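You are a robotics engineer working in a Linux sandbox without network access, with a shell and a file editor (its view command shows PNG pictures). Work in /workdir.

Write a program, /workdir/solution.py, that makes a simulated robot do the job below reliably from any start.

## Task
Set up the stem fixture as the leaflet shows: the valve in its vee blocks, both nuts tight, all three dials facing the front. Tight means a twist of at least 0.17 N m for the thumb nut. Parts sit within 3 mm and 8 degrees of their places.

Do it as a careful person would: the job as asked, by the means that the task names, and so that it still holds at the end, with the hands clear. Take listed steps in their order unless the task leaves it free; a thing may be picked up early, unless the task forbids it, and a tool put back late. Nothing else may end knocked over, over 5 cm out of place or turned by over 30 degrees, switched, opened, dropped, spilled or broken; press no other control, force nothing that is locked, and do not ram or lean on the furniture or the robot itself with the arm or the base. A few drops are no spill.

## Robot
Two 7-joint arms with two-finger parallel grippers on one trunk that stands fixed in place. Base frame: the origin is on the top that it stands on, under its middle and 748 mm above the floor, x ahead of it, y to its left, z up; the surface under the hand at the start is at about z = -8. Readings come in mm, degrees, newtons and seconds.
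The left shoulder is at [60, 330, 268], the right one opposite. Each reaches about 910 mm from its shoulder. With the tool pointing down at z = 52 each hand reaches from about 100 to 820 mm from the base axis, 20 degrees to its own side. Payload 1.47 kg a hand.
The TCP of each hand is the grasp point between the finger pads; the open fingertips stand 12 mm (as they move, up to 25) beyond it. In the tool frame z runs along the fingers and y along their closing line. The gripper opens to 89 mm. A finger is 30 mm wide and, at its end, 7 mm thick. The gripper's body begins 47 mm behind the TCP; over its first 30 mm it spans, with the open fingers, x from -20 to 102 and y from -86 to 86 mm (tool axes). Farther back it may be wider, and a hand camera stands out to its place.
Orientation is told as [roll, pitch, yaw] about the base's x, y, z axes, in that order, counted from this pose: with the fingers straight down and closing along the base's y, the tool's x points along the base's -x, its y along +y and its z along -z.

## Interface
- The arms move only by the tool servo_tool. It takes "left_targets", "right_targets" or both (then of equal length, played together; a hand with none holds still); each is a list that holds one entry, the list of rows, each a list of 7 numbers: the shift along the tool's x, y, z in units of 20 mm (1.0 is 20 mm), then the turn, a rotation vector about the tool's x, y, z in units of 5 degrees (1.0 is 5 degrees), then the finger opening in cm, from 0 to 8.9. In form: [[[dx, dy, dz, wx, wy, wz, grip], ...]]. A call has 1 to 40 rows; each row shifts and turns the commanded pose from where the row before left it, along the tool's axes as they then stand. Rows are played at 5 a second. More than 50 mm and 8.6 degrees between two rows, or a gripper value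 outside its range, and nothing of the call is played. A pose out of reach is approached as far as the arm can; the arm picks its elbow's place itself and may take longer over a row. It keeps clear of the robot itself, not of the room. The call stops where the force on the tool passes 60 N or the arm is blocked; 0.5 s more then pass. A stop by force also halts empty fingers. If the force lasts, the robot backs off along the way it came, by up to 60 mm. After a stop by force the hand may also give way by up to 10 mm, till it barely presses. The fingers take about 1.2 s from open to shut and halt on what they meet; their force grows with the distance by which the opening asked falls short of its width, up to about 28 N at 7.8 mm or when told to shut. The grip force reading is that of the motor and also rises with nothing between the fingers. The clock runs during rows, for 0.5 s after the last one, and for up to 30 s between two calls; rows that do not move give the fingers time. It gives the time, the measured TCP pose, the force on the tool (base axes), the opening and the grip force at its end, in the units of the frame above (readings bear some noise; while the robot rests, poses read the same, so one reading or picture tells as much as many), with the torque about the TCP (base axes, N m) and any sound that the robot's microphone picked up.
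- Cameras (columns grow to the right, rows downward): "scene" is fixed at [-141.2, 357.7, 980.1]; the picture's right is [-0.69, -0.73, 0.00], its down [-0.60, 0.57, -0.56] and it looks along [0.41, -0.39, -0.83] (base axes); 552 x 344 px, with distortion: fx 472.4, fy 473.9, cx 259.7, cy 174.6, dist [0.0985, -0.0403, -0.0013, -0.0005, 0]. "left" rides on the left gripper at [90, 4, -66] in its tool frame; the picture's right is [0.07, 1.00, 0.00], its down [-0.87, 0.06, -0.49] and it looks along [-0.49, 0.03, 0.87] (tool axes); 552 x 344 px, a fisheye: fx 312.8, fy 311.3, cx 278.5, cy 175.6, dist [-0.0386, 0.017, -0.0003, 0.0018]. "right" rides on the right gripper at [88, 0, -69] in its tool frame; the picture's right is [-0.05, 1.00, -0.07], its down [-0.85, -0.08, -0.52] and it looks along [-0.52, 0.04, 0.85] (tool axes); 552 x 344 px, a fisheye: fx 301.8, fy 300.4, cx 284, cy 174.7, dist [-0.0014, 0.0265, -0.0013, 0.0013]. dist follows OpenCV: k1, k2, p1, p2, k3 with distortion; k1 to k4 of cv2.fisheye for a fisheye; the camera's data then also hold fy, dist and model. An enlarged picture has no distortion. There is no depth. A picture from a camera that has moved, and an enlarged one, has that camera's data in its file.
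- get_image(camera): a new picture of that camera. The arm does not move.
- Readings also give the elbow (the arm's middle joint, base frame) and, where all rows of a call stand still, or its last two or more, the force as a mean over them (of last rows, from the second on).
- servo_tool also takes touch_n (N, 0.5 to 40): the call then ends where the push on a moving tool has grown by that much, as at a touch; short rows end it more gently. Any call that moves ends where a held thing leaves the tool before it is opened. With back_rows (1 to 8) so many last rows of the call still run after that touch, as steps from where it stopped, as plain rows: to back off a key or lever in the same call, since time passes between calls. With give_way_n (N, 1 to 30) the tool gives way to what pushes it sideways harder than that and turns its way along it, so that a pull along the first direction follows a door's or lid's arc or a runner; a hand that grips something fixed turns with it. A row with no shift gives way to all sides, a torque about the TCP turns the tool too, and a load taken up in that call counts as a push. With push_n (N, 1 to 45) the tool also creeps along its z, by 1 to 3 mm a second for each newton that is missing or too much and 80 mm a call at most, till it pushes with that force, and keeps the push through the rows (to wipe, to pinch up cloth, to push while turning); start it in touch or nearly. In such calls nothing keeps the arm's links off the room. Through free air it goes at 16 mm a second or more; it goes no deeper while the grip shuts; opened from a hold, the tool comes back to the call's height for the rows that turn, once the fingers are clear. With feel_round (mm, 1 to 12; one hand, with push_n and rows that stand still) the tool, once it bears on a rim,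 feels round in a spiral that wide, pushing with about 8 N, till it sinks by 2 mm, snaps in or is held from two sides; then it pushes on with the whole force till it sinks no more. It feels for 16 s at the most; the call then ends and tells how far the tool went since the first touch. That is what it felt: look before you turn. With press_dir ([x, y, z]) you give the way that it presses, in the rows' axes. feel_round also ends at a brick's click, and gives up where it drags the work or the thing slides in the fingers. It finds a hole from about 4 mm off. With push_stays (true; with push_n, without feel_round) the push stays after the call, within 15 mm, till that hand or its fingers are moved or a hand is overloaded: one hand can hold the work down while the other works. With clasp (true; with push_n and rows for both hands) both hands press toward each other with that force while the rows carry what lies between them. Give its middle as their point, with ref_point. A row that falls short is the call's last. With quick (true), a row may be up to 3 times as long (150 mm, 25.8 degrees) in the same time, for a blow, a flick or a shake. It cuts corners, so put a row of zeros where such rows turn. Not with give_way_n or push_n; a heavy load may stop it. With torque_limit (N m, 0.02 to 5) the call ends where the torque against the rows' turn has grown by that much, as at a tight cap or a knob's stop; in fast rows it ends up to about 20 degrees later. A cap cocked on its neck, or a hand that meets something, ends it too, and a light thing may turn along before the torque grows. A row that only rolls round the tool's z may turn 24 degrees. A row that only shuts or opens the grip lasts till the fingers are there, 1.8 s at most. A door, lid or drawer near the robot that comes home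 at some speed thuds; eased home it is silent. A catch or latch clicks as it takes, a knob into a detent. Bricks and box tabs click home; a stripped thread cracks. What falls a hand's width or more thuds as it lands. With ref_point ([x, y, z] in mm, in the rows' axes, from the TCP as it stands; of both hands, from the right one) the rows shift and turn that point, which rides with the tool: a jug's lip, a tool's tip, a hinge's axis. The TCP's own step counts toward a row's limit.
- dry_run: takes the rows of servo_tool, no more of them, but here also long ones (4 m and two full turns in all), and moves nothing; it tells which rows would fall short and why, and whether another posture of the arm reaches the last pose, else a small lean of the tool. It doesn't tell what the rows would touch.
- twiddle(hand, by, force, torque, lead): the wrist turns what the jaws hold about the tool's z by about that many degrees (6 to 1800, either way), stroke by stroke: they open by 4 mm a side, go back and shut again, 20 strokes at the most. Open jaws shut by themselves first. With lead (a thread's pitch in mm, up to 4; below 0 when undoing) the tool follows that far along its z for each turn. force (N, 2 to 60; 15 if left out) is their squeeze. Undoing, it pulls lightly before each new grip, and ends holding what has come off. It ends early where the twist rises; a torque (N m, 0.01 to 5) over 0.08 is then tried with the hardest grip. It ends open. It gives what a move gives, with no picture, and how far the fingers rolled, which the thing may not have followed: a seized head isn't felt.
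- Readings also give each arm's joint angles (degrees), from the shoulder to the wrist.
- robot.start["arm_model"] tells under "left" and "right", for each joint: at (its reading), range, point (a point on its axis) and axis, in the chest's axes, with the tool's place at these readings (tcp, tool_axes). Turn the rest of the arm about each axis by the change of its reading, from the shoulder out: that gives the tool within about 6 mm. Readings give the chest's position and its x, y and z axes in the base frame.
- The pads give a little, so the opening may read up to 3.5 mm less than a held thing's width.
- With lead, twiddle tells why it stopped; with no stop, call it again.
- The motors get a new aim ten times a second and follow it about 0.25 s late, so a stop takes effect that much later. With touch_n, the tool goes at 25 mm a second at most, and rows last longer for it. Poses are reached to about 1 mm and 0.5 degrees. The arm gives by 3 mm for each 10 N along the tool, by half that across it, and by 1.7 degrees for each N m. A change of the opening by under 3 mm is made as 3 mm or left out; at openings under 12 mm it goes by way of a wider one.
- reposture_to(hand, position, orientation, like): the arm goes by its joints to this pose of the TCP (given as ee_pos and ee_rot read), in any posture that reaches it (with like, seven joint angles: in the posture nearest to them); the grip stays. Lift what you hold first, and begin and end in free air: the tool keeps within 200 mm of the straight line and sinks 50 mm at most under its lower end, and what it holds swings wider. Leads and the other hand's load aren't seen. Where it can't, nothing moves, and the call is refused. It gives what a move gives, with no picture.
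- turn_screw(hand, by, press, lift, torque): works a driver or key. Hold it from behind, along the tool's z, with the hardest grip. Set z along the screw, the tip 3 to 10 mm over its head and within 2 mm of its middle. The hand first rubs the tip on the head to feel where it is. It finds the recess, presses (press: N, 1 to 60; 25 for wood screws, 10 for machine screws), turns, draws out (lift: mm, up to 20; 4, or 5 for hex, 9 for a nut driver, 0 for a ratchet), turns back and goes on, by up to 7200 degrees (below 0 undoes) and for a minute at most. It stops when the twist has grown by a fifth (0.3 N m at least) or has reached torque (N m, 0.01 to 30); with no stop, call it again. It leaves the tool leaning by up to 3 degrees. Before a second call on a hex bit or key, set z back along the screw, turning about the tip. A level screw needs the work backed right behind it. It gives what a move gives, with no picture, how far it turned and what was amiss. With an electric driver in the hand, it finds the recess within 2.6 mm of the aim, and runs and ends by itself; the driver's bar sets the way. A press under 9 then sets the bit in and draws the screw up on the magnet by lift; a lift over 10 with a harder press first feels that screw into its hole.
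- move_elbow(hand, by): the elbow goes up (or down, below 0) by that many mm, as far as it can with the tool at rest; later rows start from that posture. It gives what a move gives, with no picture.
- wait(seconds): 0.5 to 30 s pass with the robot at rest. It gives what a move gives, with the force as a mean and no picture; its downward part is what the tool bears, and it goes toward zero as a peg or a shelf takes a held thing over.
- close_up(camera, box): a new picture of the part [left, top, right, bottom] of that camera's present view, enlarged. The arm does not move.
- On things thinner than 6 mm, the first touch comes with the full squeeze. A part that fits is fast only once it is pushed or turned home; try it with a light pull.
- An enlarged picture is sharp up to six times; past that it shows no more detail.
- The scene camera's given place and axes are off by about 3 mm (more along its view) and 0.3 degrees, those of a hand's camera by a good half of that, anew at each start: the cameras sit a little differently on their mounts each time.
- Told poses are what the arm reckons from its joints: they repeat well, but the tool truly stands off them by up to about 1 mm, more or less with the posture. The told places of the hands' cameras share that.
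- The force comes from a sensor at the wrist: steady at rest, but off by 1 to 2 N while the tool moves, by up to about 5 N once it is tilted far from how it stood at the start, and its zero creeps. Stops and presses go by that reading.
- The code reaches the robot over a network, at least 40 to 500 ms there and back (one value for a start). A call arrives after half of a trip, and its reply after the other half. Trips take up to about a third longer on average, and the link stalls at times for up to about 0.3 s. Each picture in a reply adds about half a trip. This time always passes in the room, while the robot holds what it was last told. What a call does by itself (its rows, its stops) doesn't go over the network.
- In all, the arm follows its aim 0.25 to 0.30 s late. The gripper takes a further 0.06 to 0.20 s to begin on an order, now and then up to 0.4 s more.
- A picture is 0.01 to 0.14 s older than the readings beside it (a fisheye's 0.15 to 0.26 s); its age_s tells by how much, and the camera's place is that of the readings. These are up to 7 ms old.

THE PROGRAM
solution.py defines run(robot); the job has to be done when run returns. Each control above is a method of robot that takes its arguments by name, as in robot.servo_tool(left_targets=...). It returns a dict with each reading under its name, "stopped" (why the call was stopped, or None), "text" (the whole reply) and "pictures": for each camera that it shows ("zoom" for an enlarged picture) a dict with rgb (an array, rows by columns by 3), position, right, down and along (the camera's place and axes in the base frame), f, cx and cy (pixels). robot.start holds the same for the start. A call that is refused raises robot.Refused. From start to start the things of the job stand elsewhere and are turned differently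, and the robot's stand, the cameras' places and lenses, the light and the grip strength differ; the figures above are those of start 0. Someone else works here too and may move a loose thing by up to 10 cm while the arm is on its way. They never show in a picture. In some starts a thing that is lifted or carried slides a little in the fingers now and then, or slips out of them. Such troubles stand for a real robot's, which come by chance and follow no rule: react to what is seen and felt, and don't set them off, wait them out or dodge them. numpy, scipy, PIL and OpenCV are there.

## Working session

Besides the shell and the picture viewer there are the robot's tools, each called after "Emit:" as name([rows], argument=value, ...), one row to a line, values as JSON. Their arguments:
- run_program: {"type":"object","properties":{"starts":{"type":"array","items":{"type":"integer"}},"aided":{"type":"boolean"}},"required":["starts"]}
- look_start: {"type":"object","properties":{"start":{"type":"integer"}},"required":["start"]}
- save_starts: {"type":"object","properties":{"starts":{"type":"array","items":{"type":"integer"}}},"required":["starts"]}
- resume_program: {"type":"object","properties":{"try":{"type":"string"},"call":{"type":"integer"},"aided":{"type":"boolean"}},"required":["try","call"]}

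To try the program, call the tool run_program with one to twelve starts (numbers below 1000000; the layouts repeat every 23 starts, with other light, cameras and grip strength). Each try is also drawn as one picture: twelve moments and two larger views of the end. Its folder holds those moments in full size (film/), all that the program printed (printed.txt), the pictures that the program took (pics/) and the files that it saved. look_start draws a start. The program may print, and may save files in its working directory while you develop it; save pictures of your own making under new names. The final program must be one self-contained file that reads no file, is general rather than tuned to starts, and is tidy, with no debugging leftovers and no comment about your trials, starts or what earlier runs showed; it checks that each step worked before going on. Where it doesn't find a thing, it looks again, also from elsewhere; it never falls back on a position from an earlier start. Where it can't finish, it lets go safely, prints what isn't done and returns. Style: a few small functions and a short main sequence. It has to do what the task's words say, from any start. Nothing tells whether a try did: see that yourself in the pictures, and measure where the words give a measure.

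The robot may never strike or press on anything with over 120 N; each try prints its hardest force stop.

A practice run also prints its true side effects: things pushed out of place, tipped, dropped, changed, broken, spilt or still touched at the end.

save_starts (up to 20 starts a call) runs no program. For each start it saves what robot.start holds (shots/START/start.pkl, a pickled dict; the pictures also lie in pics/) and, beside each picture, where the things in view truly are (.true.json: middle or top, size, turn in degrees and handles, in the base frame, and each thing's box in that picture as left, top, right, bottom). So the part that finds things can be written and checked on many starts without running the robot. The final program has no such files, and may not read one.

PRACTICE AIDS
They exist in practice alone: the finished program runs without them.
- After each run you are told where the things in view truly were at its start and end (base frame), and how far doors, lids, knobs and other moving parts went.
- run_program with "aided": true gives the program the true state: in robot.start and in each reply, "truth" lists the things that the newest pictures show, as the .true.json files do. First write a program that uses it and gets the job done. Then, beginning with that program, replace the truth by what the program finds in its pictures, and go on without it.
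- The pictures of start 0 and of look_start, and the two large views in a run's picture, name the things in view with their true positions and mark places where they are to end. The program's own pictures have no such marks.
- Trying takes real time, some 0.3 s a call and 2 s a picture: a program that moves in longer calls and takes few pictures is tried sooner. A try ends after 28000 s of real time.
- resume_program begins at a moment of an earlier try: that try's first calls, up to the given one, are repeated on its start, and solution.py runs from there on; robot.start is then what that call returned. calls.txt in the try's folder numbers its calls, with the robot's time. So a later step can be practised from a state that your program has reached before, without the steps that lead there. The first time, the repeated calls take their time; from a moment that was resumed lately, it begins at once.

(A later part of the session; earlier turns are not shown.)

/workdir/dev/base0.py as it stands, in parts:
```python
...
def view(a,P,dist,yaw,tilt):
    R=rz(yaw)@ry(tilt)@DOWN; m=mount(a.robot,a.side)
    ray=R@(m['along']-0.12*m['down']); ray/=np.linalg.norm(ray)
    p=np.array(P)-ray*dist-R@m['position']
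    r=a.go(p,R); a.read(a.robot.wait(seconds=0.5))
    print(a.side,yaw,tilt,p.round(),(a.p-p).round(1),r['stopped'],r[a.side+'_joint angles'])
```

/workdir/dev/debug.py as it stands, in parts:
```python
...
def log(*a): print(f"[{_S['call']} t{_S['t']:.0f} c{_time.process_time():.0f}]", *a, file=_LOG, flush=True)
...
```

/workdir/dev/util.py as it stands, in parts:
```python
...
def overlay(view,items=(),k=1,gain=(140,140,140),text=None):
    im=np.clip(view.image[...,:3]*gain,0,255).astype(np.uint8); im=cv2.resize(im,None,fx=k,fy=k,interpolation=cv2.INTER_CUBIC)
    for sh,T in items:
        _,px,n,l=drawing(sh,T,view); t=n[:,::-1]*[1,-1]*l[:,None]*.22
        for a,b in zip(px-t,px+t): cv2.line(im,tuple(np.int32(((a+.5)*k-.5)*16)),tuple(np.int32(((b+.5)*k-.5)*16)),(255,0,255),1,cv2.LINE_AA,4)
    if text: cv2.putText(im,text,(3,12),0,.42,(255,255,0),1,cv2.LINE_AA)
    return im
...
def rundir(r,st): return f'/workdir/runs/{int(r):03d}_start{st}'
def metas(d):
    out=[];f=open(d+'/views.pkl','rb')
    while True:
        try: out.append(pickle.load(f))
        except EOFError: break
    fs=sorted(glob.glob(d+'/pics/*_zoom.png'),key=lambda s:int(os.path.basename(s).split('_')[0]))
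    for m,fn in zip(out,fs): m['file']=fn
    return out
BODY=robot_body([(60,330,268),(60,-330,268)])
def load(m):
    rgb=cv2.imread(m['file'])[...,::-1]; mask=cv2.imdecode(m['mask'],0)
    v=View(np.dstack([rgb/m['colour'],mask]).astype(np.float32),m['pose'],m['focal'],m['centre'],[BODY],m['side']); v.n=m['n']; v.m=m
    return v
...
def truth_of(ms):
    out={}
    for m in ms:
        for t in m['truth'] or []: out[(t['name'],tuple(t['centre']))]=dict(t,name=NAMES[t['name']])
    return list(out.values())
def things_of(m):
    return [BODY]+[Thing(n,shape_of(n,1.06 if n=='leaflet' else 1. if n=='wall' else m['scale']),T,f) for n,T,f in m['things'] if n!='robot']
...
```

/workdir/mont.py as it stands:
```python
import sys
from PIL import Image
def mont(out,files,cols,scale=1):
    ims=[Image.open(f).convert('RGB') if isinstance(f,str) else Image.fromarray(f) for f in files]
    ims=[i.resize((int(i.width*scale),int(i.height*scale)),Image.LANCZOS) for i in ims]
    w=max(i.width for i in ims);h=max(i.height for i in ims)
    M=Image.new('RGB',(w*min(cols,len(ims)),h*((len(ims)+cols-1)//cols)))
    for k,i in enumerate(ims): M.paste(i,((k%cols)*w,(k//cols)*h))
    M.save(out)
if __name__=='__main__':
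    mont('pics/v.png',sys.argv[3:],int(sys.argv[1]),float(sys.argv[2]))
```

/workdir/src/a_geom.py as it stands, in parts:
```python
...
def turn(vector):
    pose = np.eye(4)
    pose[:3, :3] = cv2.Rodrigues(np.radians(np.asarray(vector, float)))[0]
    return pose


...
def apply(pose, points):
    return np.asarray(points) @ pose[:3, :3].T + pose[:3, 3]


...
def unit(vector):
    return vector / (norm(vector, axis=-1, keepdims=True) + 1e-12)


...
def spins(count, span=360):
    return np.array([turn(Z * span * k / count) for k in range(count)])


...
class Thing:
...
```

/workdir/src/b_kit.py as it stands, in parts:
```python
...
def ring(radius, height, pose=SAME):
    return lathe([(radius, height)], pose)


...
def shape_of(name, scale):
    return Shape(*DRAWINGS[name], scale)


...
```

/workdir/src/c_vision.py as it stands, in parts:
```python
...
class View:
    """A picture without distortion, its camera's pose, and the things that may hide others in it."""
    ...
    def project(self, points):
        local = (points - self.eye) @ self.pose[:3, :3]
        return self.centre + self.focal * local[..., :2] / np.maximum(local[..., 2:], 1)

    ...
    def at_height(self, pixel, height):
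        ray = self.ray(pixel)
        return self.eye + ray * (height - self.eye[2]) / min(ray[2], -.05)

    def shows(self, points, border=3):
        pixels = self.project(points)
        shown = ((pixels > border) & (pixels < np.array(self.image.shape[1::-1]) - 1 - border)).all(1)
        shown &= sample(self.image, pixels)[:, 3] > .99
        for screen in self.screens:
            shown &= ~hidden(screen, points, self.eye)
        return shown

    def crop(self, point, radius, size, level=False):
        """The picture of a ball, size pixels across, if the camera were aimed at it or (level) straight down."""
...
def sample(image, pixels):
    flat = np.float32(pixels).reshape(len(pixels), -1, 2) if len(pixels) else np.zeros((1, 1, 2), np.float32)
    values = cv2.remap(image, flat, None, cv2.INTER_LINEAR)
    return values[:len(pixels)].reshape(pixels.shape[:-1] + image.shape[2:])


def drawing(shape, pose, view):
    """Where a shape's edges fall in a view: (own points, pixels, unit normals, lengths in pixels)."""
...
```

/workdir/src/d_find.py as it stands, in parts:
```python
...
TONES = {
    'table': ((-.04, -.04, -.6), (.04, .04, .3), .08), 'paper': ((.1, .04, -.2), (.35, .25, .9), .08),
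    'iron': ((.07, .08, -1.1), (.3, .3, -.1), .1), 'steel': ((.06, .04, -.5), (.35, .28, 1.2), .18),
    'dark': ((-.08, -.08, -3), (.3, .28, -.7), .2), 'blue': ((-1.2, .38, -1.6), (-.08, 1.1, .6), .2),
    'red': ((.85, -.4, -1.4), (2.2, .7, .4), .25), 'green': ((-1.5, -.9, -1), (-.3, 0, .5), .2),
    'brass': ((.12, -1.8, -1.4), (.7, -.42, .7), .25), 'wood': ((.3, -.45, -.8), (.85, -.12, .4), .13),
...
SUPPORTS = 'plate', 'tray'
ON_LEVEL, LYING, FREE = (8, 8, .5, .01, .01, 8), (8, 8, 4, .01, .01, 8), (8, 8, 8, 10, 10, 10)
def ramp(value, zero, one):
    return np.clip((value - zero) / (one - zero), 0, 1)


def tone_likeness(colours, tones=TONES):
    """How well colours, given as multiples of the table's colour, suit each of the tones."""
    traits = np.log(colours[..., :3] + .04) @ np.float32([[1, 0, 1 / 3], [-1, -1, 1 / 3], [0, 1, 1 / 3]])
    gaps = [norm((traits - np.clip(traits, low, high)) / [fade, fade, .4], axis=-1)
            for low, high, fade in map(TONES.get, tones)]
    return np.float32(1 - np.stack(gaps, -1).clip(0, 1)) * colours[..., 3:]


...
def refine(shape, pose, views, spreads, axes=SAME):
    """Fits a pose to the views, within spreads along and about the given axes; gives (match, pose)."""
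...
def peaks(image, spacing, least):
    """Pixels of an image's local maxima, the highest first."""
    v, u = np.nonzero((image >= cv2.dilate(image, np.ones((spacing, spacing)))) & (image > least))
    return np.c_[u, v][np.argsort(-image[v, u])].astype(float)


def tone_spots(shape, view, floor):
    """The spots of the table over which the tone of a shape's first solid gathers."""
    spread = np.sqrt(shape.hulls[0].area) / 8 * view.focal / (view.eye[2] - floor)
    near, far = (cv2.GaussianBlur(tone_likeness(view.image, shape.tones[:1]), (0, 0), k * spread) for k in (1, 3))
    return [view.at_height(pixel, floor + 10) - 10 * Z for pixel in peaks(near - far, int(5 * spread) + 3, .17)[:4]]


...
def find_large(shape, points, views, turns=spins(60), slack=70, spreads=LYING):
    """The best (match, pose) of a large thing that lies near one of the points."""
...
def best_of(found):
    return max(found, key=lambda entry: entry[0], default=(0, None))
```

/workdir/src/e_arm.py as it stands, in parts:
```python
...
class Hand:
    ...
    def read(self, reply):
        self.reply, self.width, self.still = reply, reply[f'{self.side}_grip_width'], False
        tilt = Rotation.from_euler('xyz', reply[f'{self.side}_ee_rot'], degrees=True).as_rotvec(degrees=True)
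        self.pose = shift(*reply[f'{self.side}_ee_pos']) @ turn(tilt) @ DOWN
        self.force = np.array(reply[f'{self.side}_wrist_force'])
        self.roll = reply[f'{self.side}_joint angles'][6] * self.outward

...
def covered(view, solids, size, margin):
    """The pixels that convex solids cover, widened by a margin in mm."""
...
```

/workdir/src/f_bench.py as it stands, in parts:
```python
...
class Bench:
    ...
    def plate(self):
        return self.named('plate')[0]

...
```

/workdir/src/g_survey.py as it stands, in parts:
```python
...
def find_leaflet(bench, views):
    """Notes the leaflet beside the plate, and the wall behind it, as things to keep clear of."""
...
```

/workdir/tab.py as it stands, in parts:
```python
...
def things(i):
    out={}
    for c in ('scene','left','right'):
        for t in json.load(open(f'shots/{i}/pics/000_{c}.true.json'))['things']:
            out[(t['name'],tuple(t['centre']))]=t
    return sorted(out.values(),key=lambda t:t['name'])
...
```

View /workdir/pics/v.png

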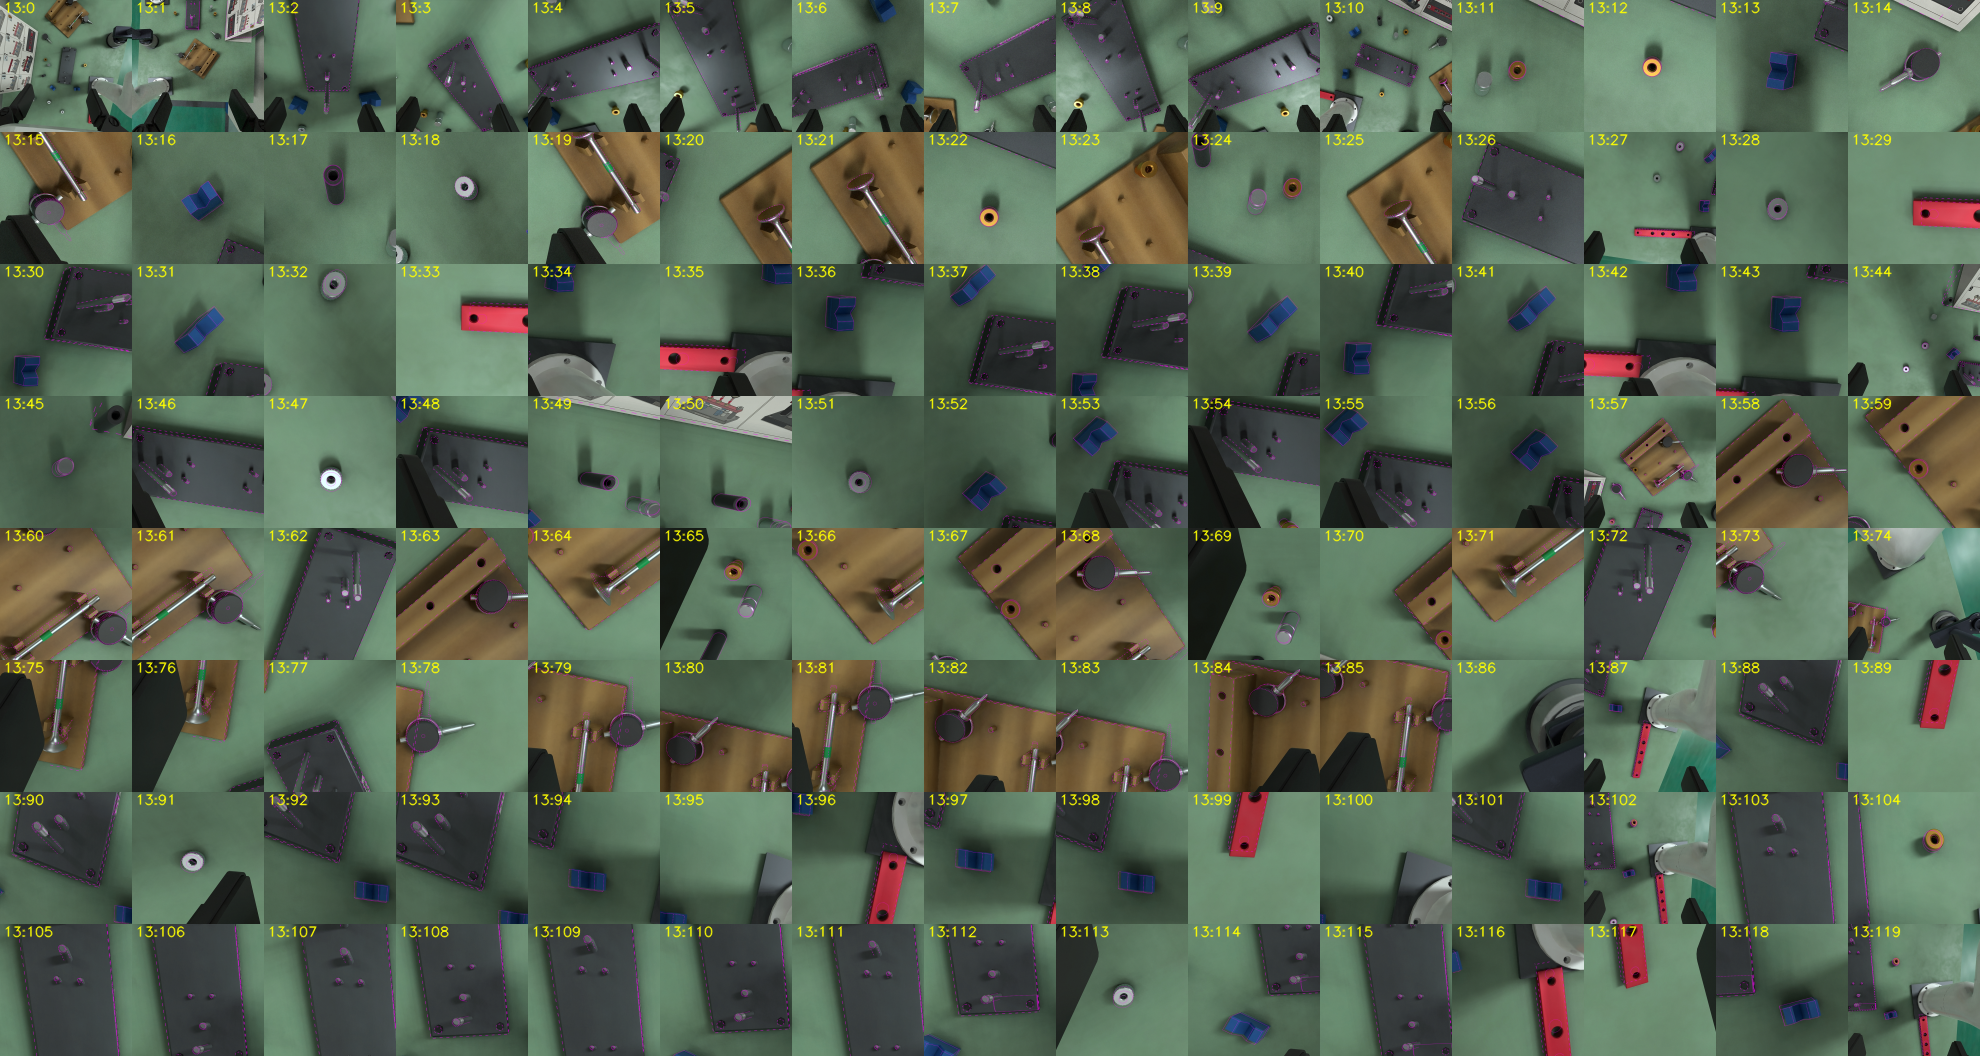

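```bash
cd /workdir && grep find_large runs/009_start1[23]/log.txt | sed 's/\[(.*)\]//' | cut -c18-230 | tail -22; cat > /tmp/t.py <<'E'
exec(open('/workdir/dev/util.py').read())
ms=metas(rundir(9,13))
def tr(v,u,w):
    c=v.image[w-2:w+3,u-2:u+3,:3].mean((0,1)); r,g,b=np.log(c+.04); return np.array([r-g,b-g,(r+g+b)/3])
print(tr(load(ms[29]),430,340),tr(load(ms[21]),355,365))
ims=[overlay(load(ms[i]),[(t.shape,t.pose) for t in things_of(ms[-1]) if t.name not in('robot','wall')],gain=(100,130,105)) for i in (4,6,10,57,60,24)]
mont('pics/v.png',ims,3,1.1)
E
python3 /tmp/t.py
```

```text
log.txt:[9 t17 c3] find_large [ [[ 316.8 -153.1   -8. ] [ 8.7  5.7 -8. ] [715.9 447.1  -8. ] [221.1 493.   -8. ] [ 319.4 -162.4   -8. ] [ 309.1 -281.8   -8. ]] [v0 v1]] -> [0.44 (312.6 -224.7 -7.6|x-95 z0/-141)] c
log.txt:[9 t17 c3] find_large [ [[ 538.5 -163.4   -7.6]
log.txt:[9 t17 c3] find_large [ [[  86.7 -286.1   -7.6]
log.txt:[49 t76 c6] find_large [ [[ 249.9 -510.8   -6.3]] [v10] <(60, 4, 4)> 70 [8 8 0.50 0.01 0.01 8]] -> [0.11 (202.4 -507.7 -6.3|x3 z0/-85)] cpu 0.2
log.txt:[49 t76 c6] find_large [ [[468.9  38.1  -6.3] [ 552.7 -322.1   -6.3]] [v10] <(45, 4, 4)> 60 [8 8 0.50 0.01 0.01 8]] -> [0.50 (447.5 98.0 -0.7|x100 z0/-144)] cpu 0.1
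log.txt:[49 t76 c6] find_large [ [[ 542.6 -294.    -6.3] [ -69.  -218.6   -6.3] [-56.3 -75.7  -6.3] [ -96.8 -193.    -6.3]] [v10] <(60, 4, 4)> 25 [8 8 8 10 10 10]] -> [0.14 (-54.0 -217.6 9.6|x-91 z88/-92)] cpu 0.2
log.txt:[69 t95 c19] find_large [ [[ 227.8 -577.8   -6.3]] [v27] <(60, 4, 4)> 70 [8 8 0.50 0.01 0.01 8]] -> [0.56 (200.0 -548.0 -6.3|x-85 z0/119)] cpu 0.2
log.txt:[69 t95 c19] find_large [ [[ 115.9 -540.7    1.1] [ 227.2 -861.2   -6.3] [ 143.3 -853.6   -6.3] [ 182.9 -857.    -6.3]] [v27] <(60, 4, 4)> 25 [8 8 8 10 10 10]] -> [0.61 (123.5 -552.5 17.8|x-54 z94/96)] cpu
log.txt:[9 t19 c3] find_large [ [[308.3 131.6  -8. ] [320.3 263.9  -8. ] [ 797.6 -205.3   -8. ] [12.4 22.9 -8. ] [309.3 141.3  -8. ] [ 796.5 -322.    -8. ]] [v0 v1]] -> [0.56 (314.1 202.8 -9.0|x-95 z0/15)] cpu 1.8
log.txt:[9 t19 c3] find_large [ [[539.9 264.6  -9. ]
log.txt:[9 t19 c3] find_large [ [[ 88.4 140.9  -9. ]
log.txt:[50 t94 c6] find_large [ [[343.2 -90.   -7.7]] [v10] <(60, 4, 4)> 70 [8 8 0.50 0.01 0.01 8]] -> [0.12 (345.2 -136.0 -7.7|x-127 z0/107)] cpu 0.2
log.txt:[50 t94 c6] find_large [ [[103.9 452.   -7.7] [583.9   5.9  -7.7] [589.8  88.7  -7.7]] [v10] <(45, 4, 4)> 60 [8 8 0.50 0.01 0.01 8]] -> [0.22 (107.4 448.2 -1.9|x91 z0/-144)] cpu 0.1
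log.txt:[50 t94 c6] find_large [ [[ 286.9 -102.1   -7.7]] [v10] <(60, 4, 4)> 25 [8 8 8 10 10 10]] -> [0.38 (285.9 -101.7 7.7|x-113 z91/53)] cpu 0.1
log.txt:[72 t132 c21] find_large [ [] [v27] <(60, 4, 4)> 70 [8 8 0.50 0.01 0.01 8]] -> [0 None] cpu 0.0
log.txt:[72 t132 c21] find_large [ [[102.2 586.8  -7.7] [107.3 437.4  -7.7]] [v27] <(45, 4, 4)> 60 [8 8 0.50 0.01 0.01 8]] -> [0.47 (104.0 497.5 -1.9|x92 z0/173)] cpu 0.2
log.txt:[92 t164 c38] find_large [ [] [v44] <(60, 4, 4)> 70 [8 8 0.50 0.01 0.01 8]] -> [0 None] cpu 0.0
log.txt:[108 t191 c50] find_large [ [[ 360.7 -130.1   -7.7]] [v57] <(60, 4, 4)> 70 [8 8 0.50 0.01 0.01 8]] -> [0.53 (343.9 -141.4 -7.6|x-128 z0/-59)] cpu 0.2
[1.33 0.38 0.03] [ 0.47 -0.24 -0.27]
```

View /workdir/pics/v.png

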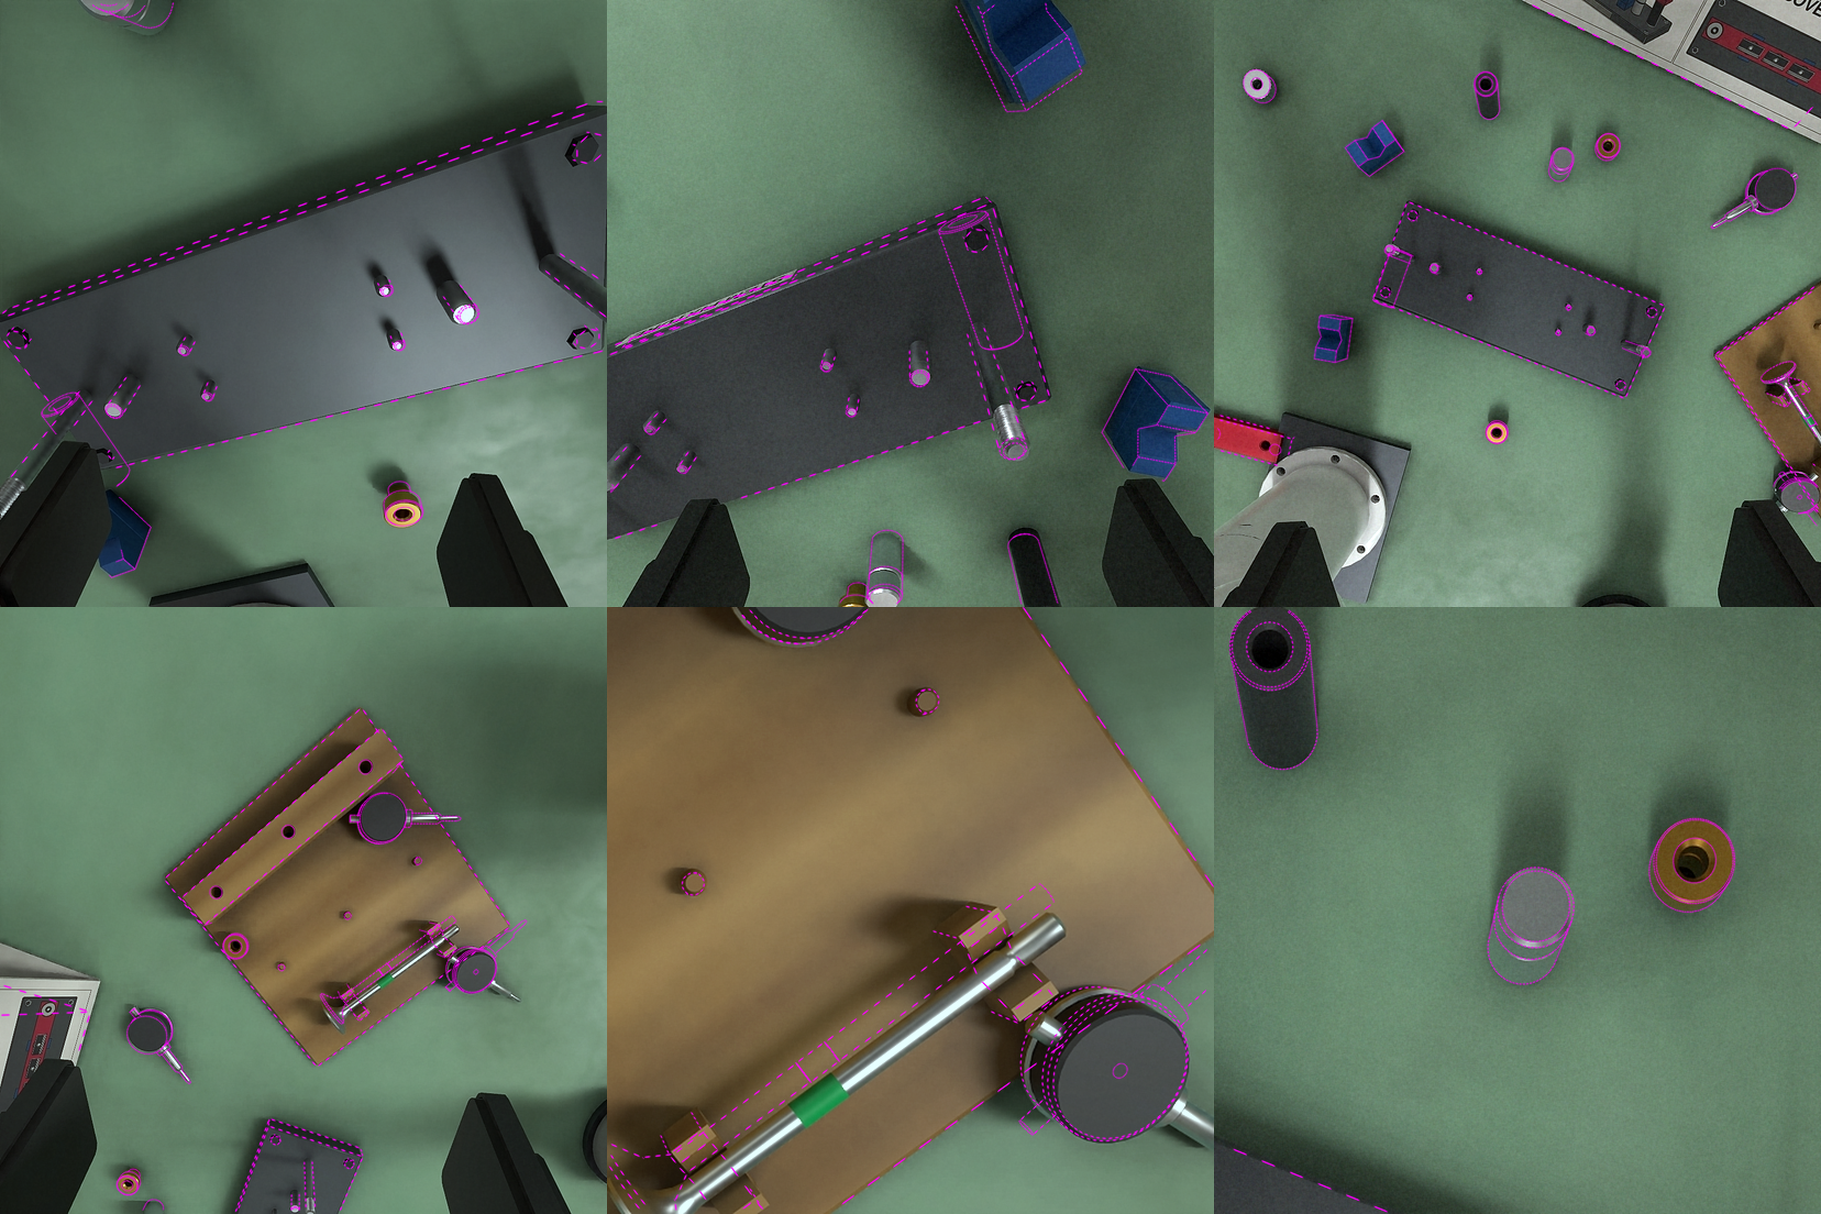

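```bash
cd /workdir && cat > t8.py <<'E'
exec(open('/workdir/dev/util.py').read())
class B: 
    floor=-6.;scale=1.02
    named=Bench.named; plate=Bench.plate
D=[]
for st in (0,1,2,3,4,5,6,7,8,32,10,11):
    ms=metas(rundir(8,st)); V=[load(m) for m in ms]; b=B(); tr=truth_of(ms)
    k=round([t for t in tr if t['name']=='bridge'][0]['size'][0]/237,3); b.floor=[t for t in tr if t['name']=='pillar'][0]['centre'][2]-24.85*k
    sh=shape_of('plate',k); s,T=find_large(sh,[p for v in V[:2] for p in tone_spots(sh,v,b.floor)],V[:2])
    s,T=best_of(refine(sh,T@f,V[2:],LYING) for f in spins(2)); b.things=[BODY,Thing('plate',sh,T,True)]; find_leaflet(b,V[:2])
    if (inv(T)@b.things[2].pose)[1,3]<0: b.plate.pose=T@turn(180*Z); print('flip',st)
    sh=shape_of('tray',k); s,T=find_large(sh,[p for v in V[:2] for p in tone_spots(sh,v,b.floor)],V[:2])
    if T is not None: b.things.append(Thing('tray',sh,T,True))
    for m in ms[2:]: D.append((st,m,[(t.name,t.pose,1. if t.name=='wall' else 1.12 if t.name=='leaflet' else k) for t in b.things[1:]],b.floor,tr))
for st in (12,13):
    ms=metas(rundir(9,st)); e=ms[-1]
    for m in ms:
        if m['radius']==240: D.append((st,m,[(n,T,1. if n=='wall' else 1.14 if n=='leaflet' else e['scale']) for n,T,f in e['things'][1:] if f],e['floor'],truth_of(ms)))
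pickle.dump(D,open('dev/tiles.pkl','wb'))
E
OMP_NUM_THREADS=1 python3 t8.py
cat > t9.py <<'E'
exec(open('/workdir/dev/util.py').read())
D=pickle.load(open('dev/tiles.pkl','rb'))
def energy(view,things,floor,sig,lo,hi,win):
    solids = [apply(t.pose, solid) for t in things if t.name not in SUPPORTS + ('wall',) for solid in t.shape.solids]
    known, per_mm = np.uint8(covered(view, solids, view.image.shape[:2], 4)), view.focal / (view.eye[2] - floor)
    for thing in things:
        if thing.name in SUPPORTS:
            _, pixels, normals, lengths = drawing(thing.shape, thing.pose, view)
            along = normals[:, ::-1] * [.5, -.5] * lengths[:, None]
            cv2.polylines(known, list(np.int32(np.stack([pixels - along, pixels + along], 1))), False, 1, int(7 * per_mm))
    v=View(cv2.GaussianBlur(view.image,(0,0),sig),view.pose,view.focal,view.centre)
    odd=cv2.dilate(1-tone_likeness(v.image,['table','wood','iron']).max(2),np.ones((5,5)))[...,None]
    strength = norm(v.slopes, axis=2, keepdims=True)
    field = np.dstack([unit(v.slopes), np.ones_like(strength)]) * ramp(strength, lo, hi) * (1 - known[..., None])*ramp(odd,.1,.5)
    field = cv2.GaussianBlur(field, (0, 0), win * per_mm)
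    return field[..., 2] - norm(field[..., :2], axis=2),per_mm
TONES['table']=((-.04,-.04,-1.),(.04,.04,.3),.08)
for cfg in ((1.,.008,.025,6),(1.,.012,.04,6),(.6,.015,.04,6)):
    pos=[];neg=[];ims=[]
    for st,m,th,floor,tr in D:
        v=load(m); things=[BODY]+[Thing(n,shape_of(n,k),T) for n,T,k in th]; v.screens=[t for t in things if t.name in('robot','leaflet')]
        E,pm=energy(v,things,floor,*cfg); pk=peaks(E,int(20*pm),.02); val=sample(E,pk); free=np.ones(len(pk),bool)
        for t in tr:
            c=np.array([t['centre']]); d=norm(pk-v.project(c),axis=1)/pm; free&=d>{'bridge':135,'valve':80,'dial':55}.get(t['name'],32)
            if t['name'] not in('bridge','valve') and v.shows(c+ring(25,0),10).all(): pos.append((round(float(val[d<22].max(initial=0)),3),t['name'],st))
        neg+=[(round(float(a),3),st,m,p) for a,p in zip(val[free],pk[free])]
    neg.sort(key=lambda x:-x[0]); print(cfg,len(pos),sorted(pos)[:9],[(t,sum(n[0]>t for n in neg)) for t in(.04,.06,.08,.1,.15)],len(D))
for a,st,m,p in neg[:36]:
    v=load(m); ims.append(overlay(v.crop(v.at_height(p,10),50,120),gain=(100,130,105),text=f'{st} {a}'))
mont('pics/v.png',ims,12,1)
E
OMP_NUM_THREADS=1 python3 t9.py
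```

```text
flip 1
flip 5
flip 6
flip 8
(1.0, 0.008, 0.025, 6) 186 [(0.117, 'end stop', 13), (0.184, 'end stop', 32), (0.194, 'dial', 12), (0.227, 'end stop', 4), (0.234, 'end stop', 11), (0.237, 'dial', 5), (0.24, 'end stop', 1), (0.309, 'end stop', 2), (0.318, 'dial', 13)] [(0.04, 117), (0.06, 87), (0.08, 73), (0.1, 54), (0.15, 22)] 34
(1.0, 0.012, 0.04, 6) 186 [(0.102, 'end stop', 13), (0.15, 'end stop', 32), (0.162, 'end stop', 11), (0.181, 'end stop', 1), (0.186, 'dial', 12), (0.189, 'end stop', 4), (0.196, 'end stop', 1), (0.202, 'dial', 5), (0.257, 'end stop', 3)] [(0.04, 74), (0.06, 53), (0.08, 37), (0.1, 25), (0.15, 16)] 34
(0.6, 0.015, 0.04, 6) 186 [(0.098, 'end stop', 13), (0.156, 'end stop', 32), (0.177, 'dial', 12), (0.182, 'end stop', 1), (0.195, 'end stop', 4), (0.202, 'end stop', 11), (0.217, 'dial', 5), (0.226, 'end stop', 1), (0.264, 'end stop', 13)] [(0.04, 105), (0.06, 72), (0.08, 53), (0.1, 34), (0.15, 22)] 34
```

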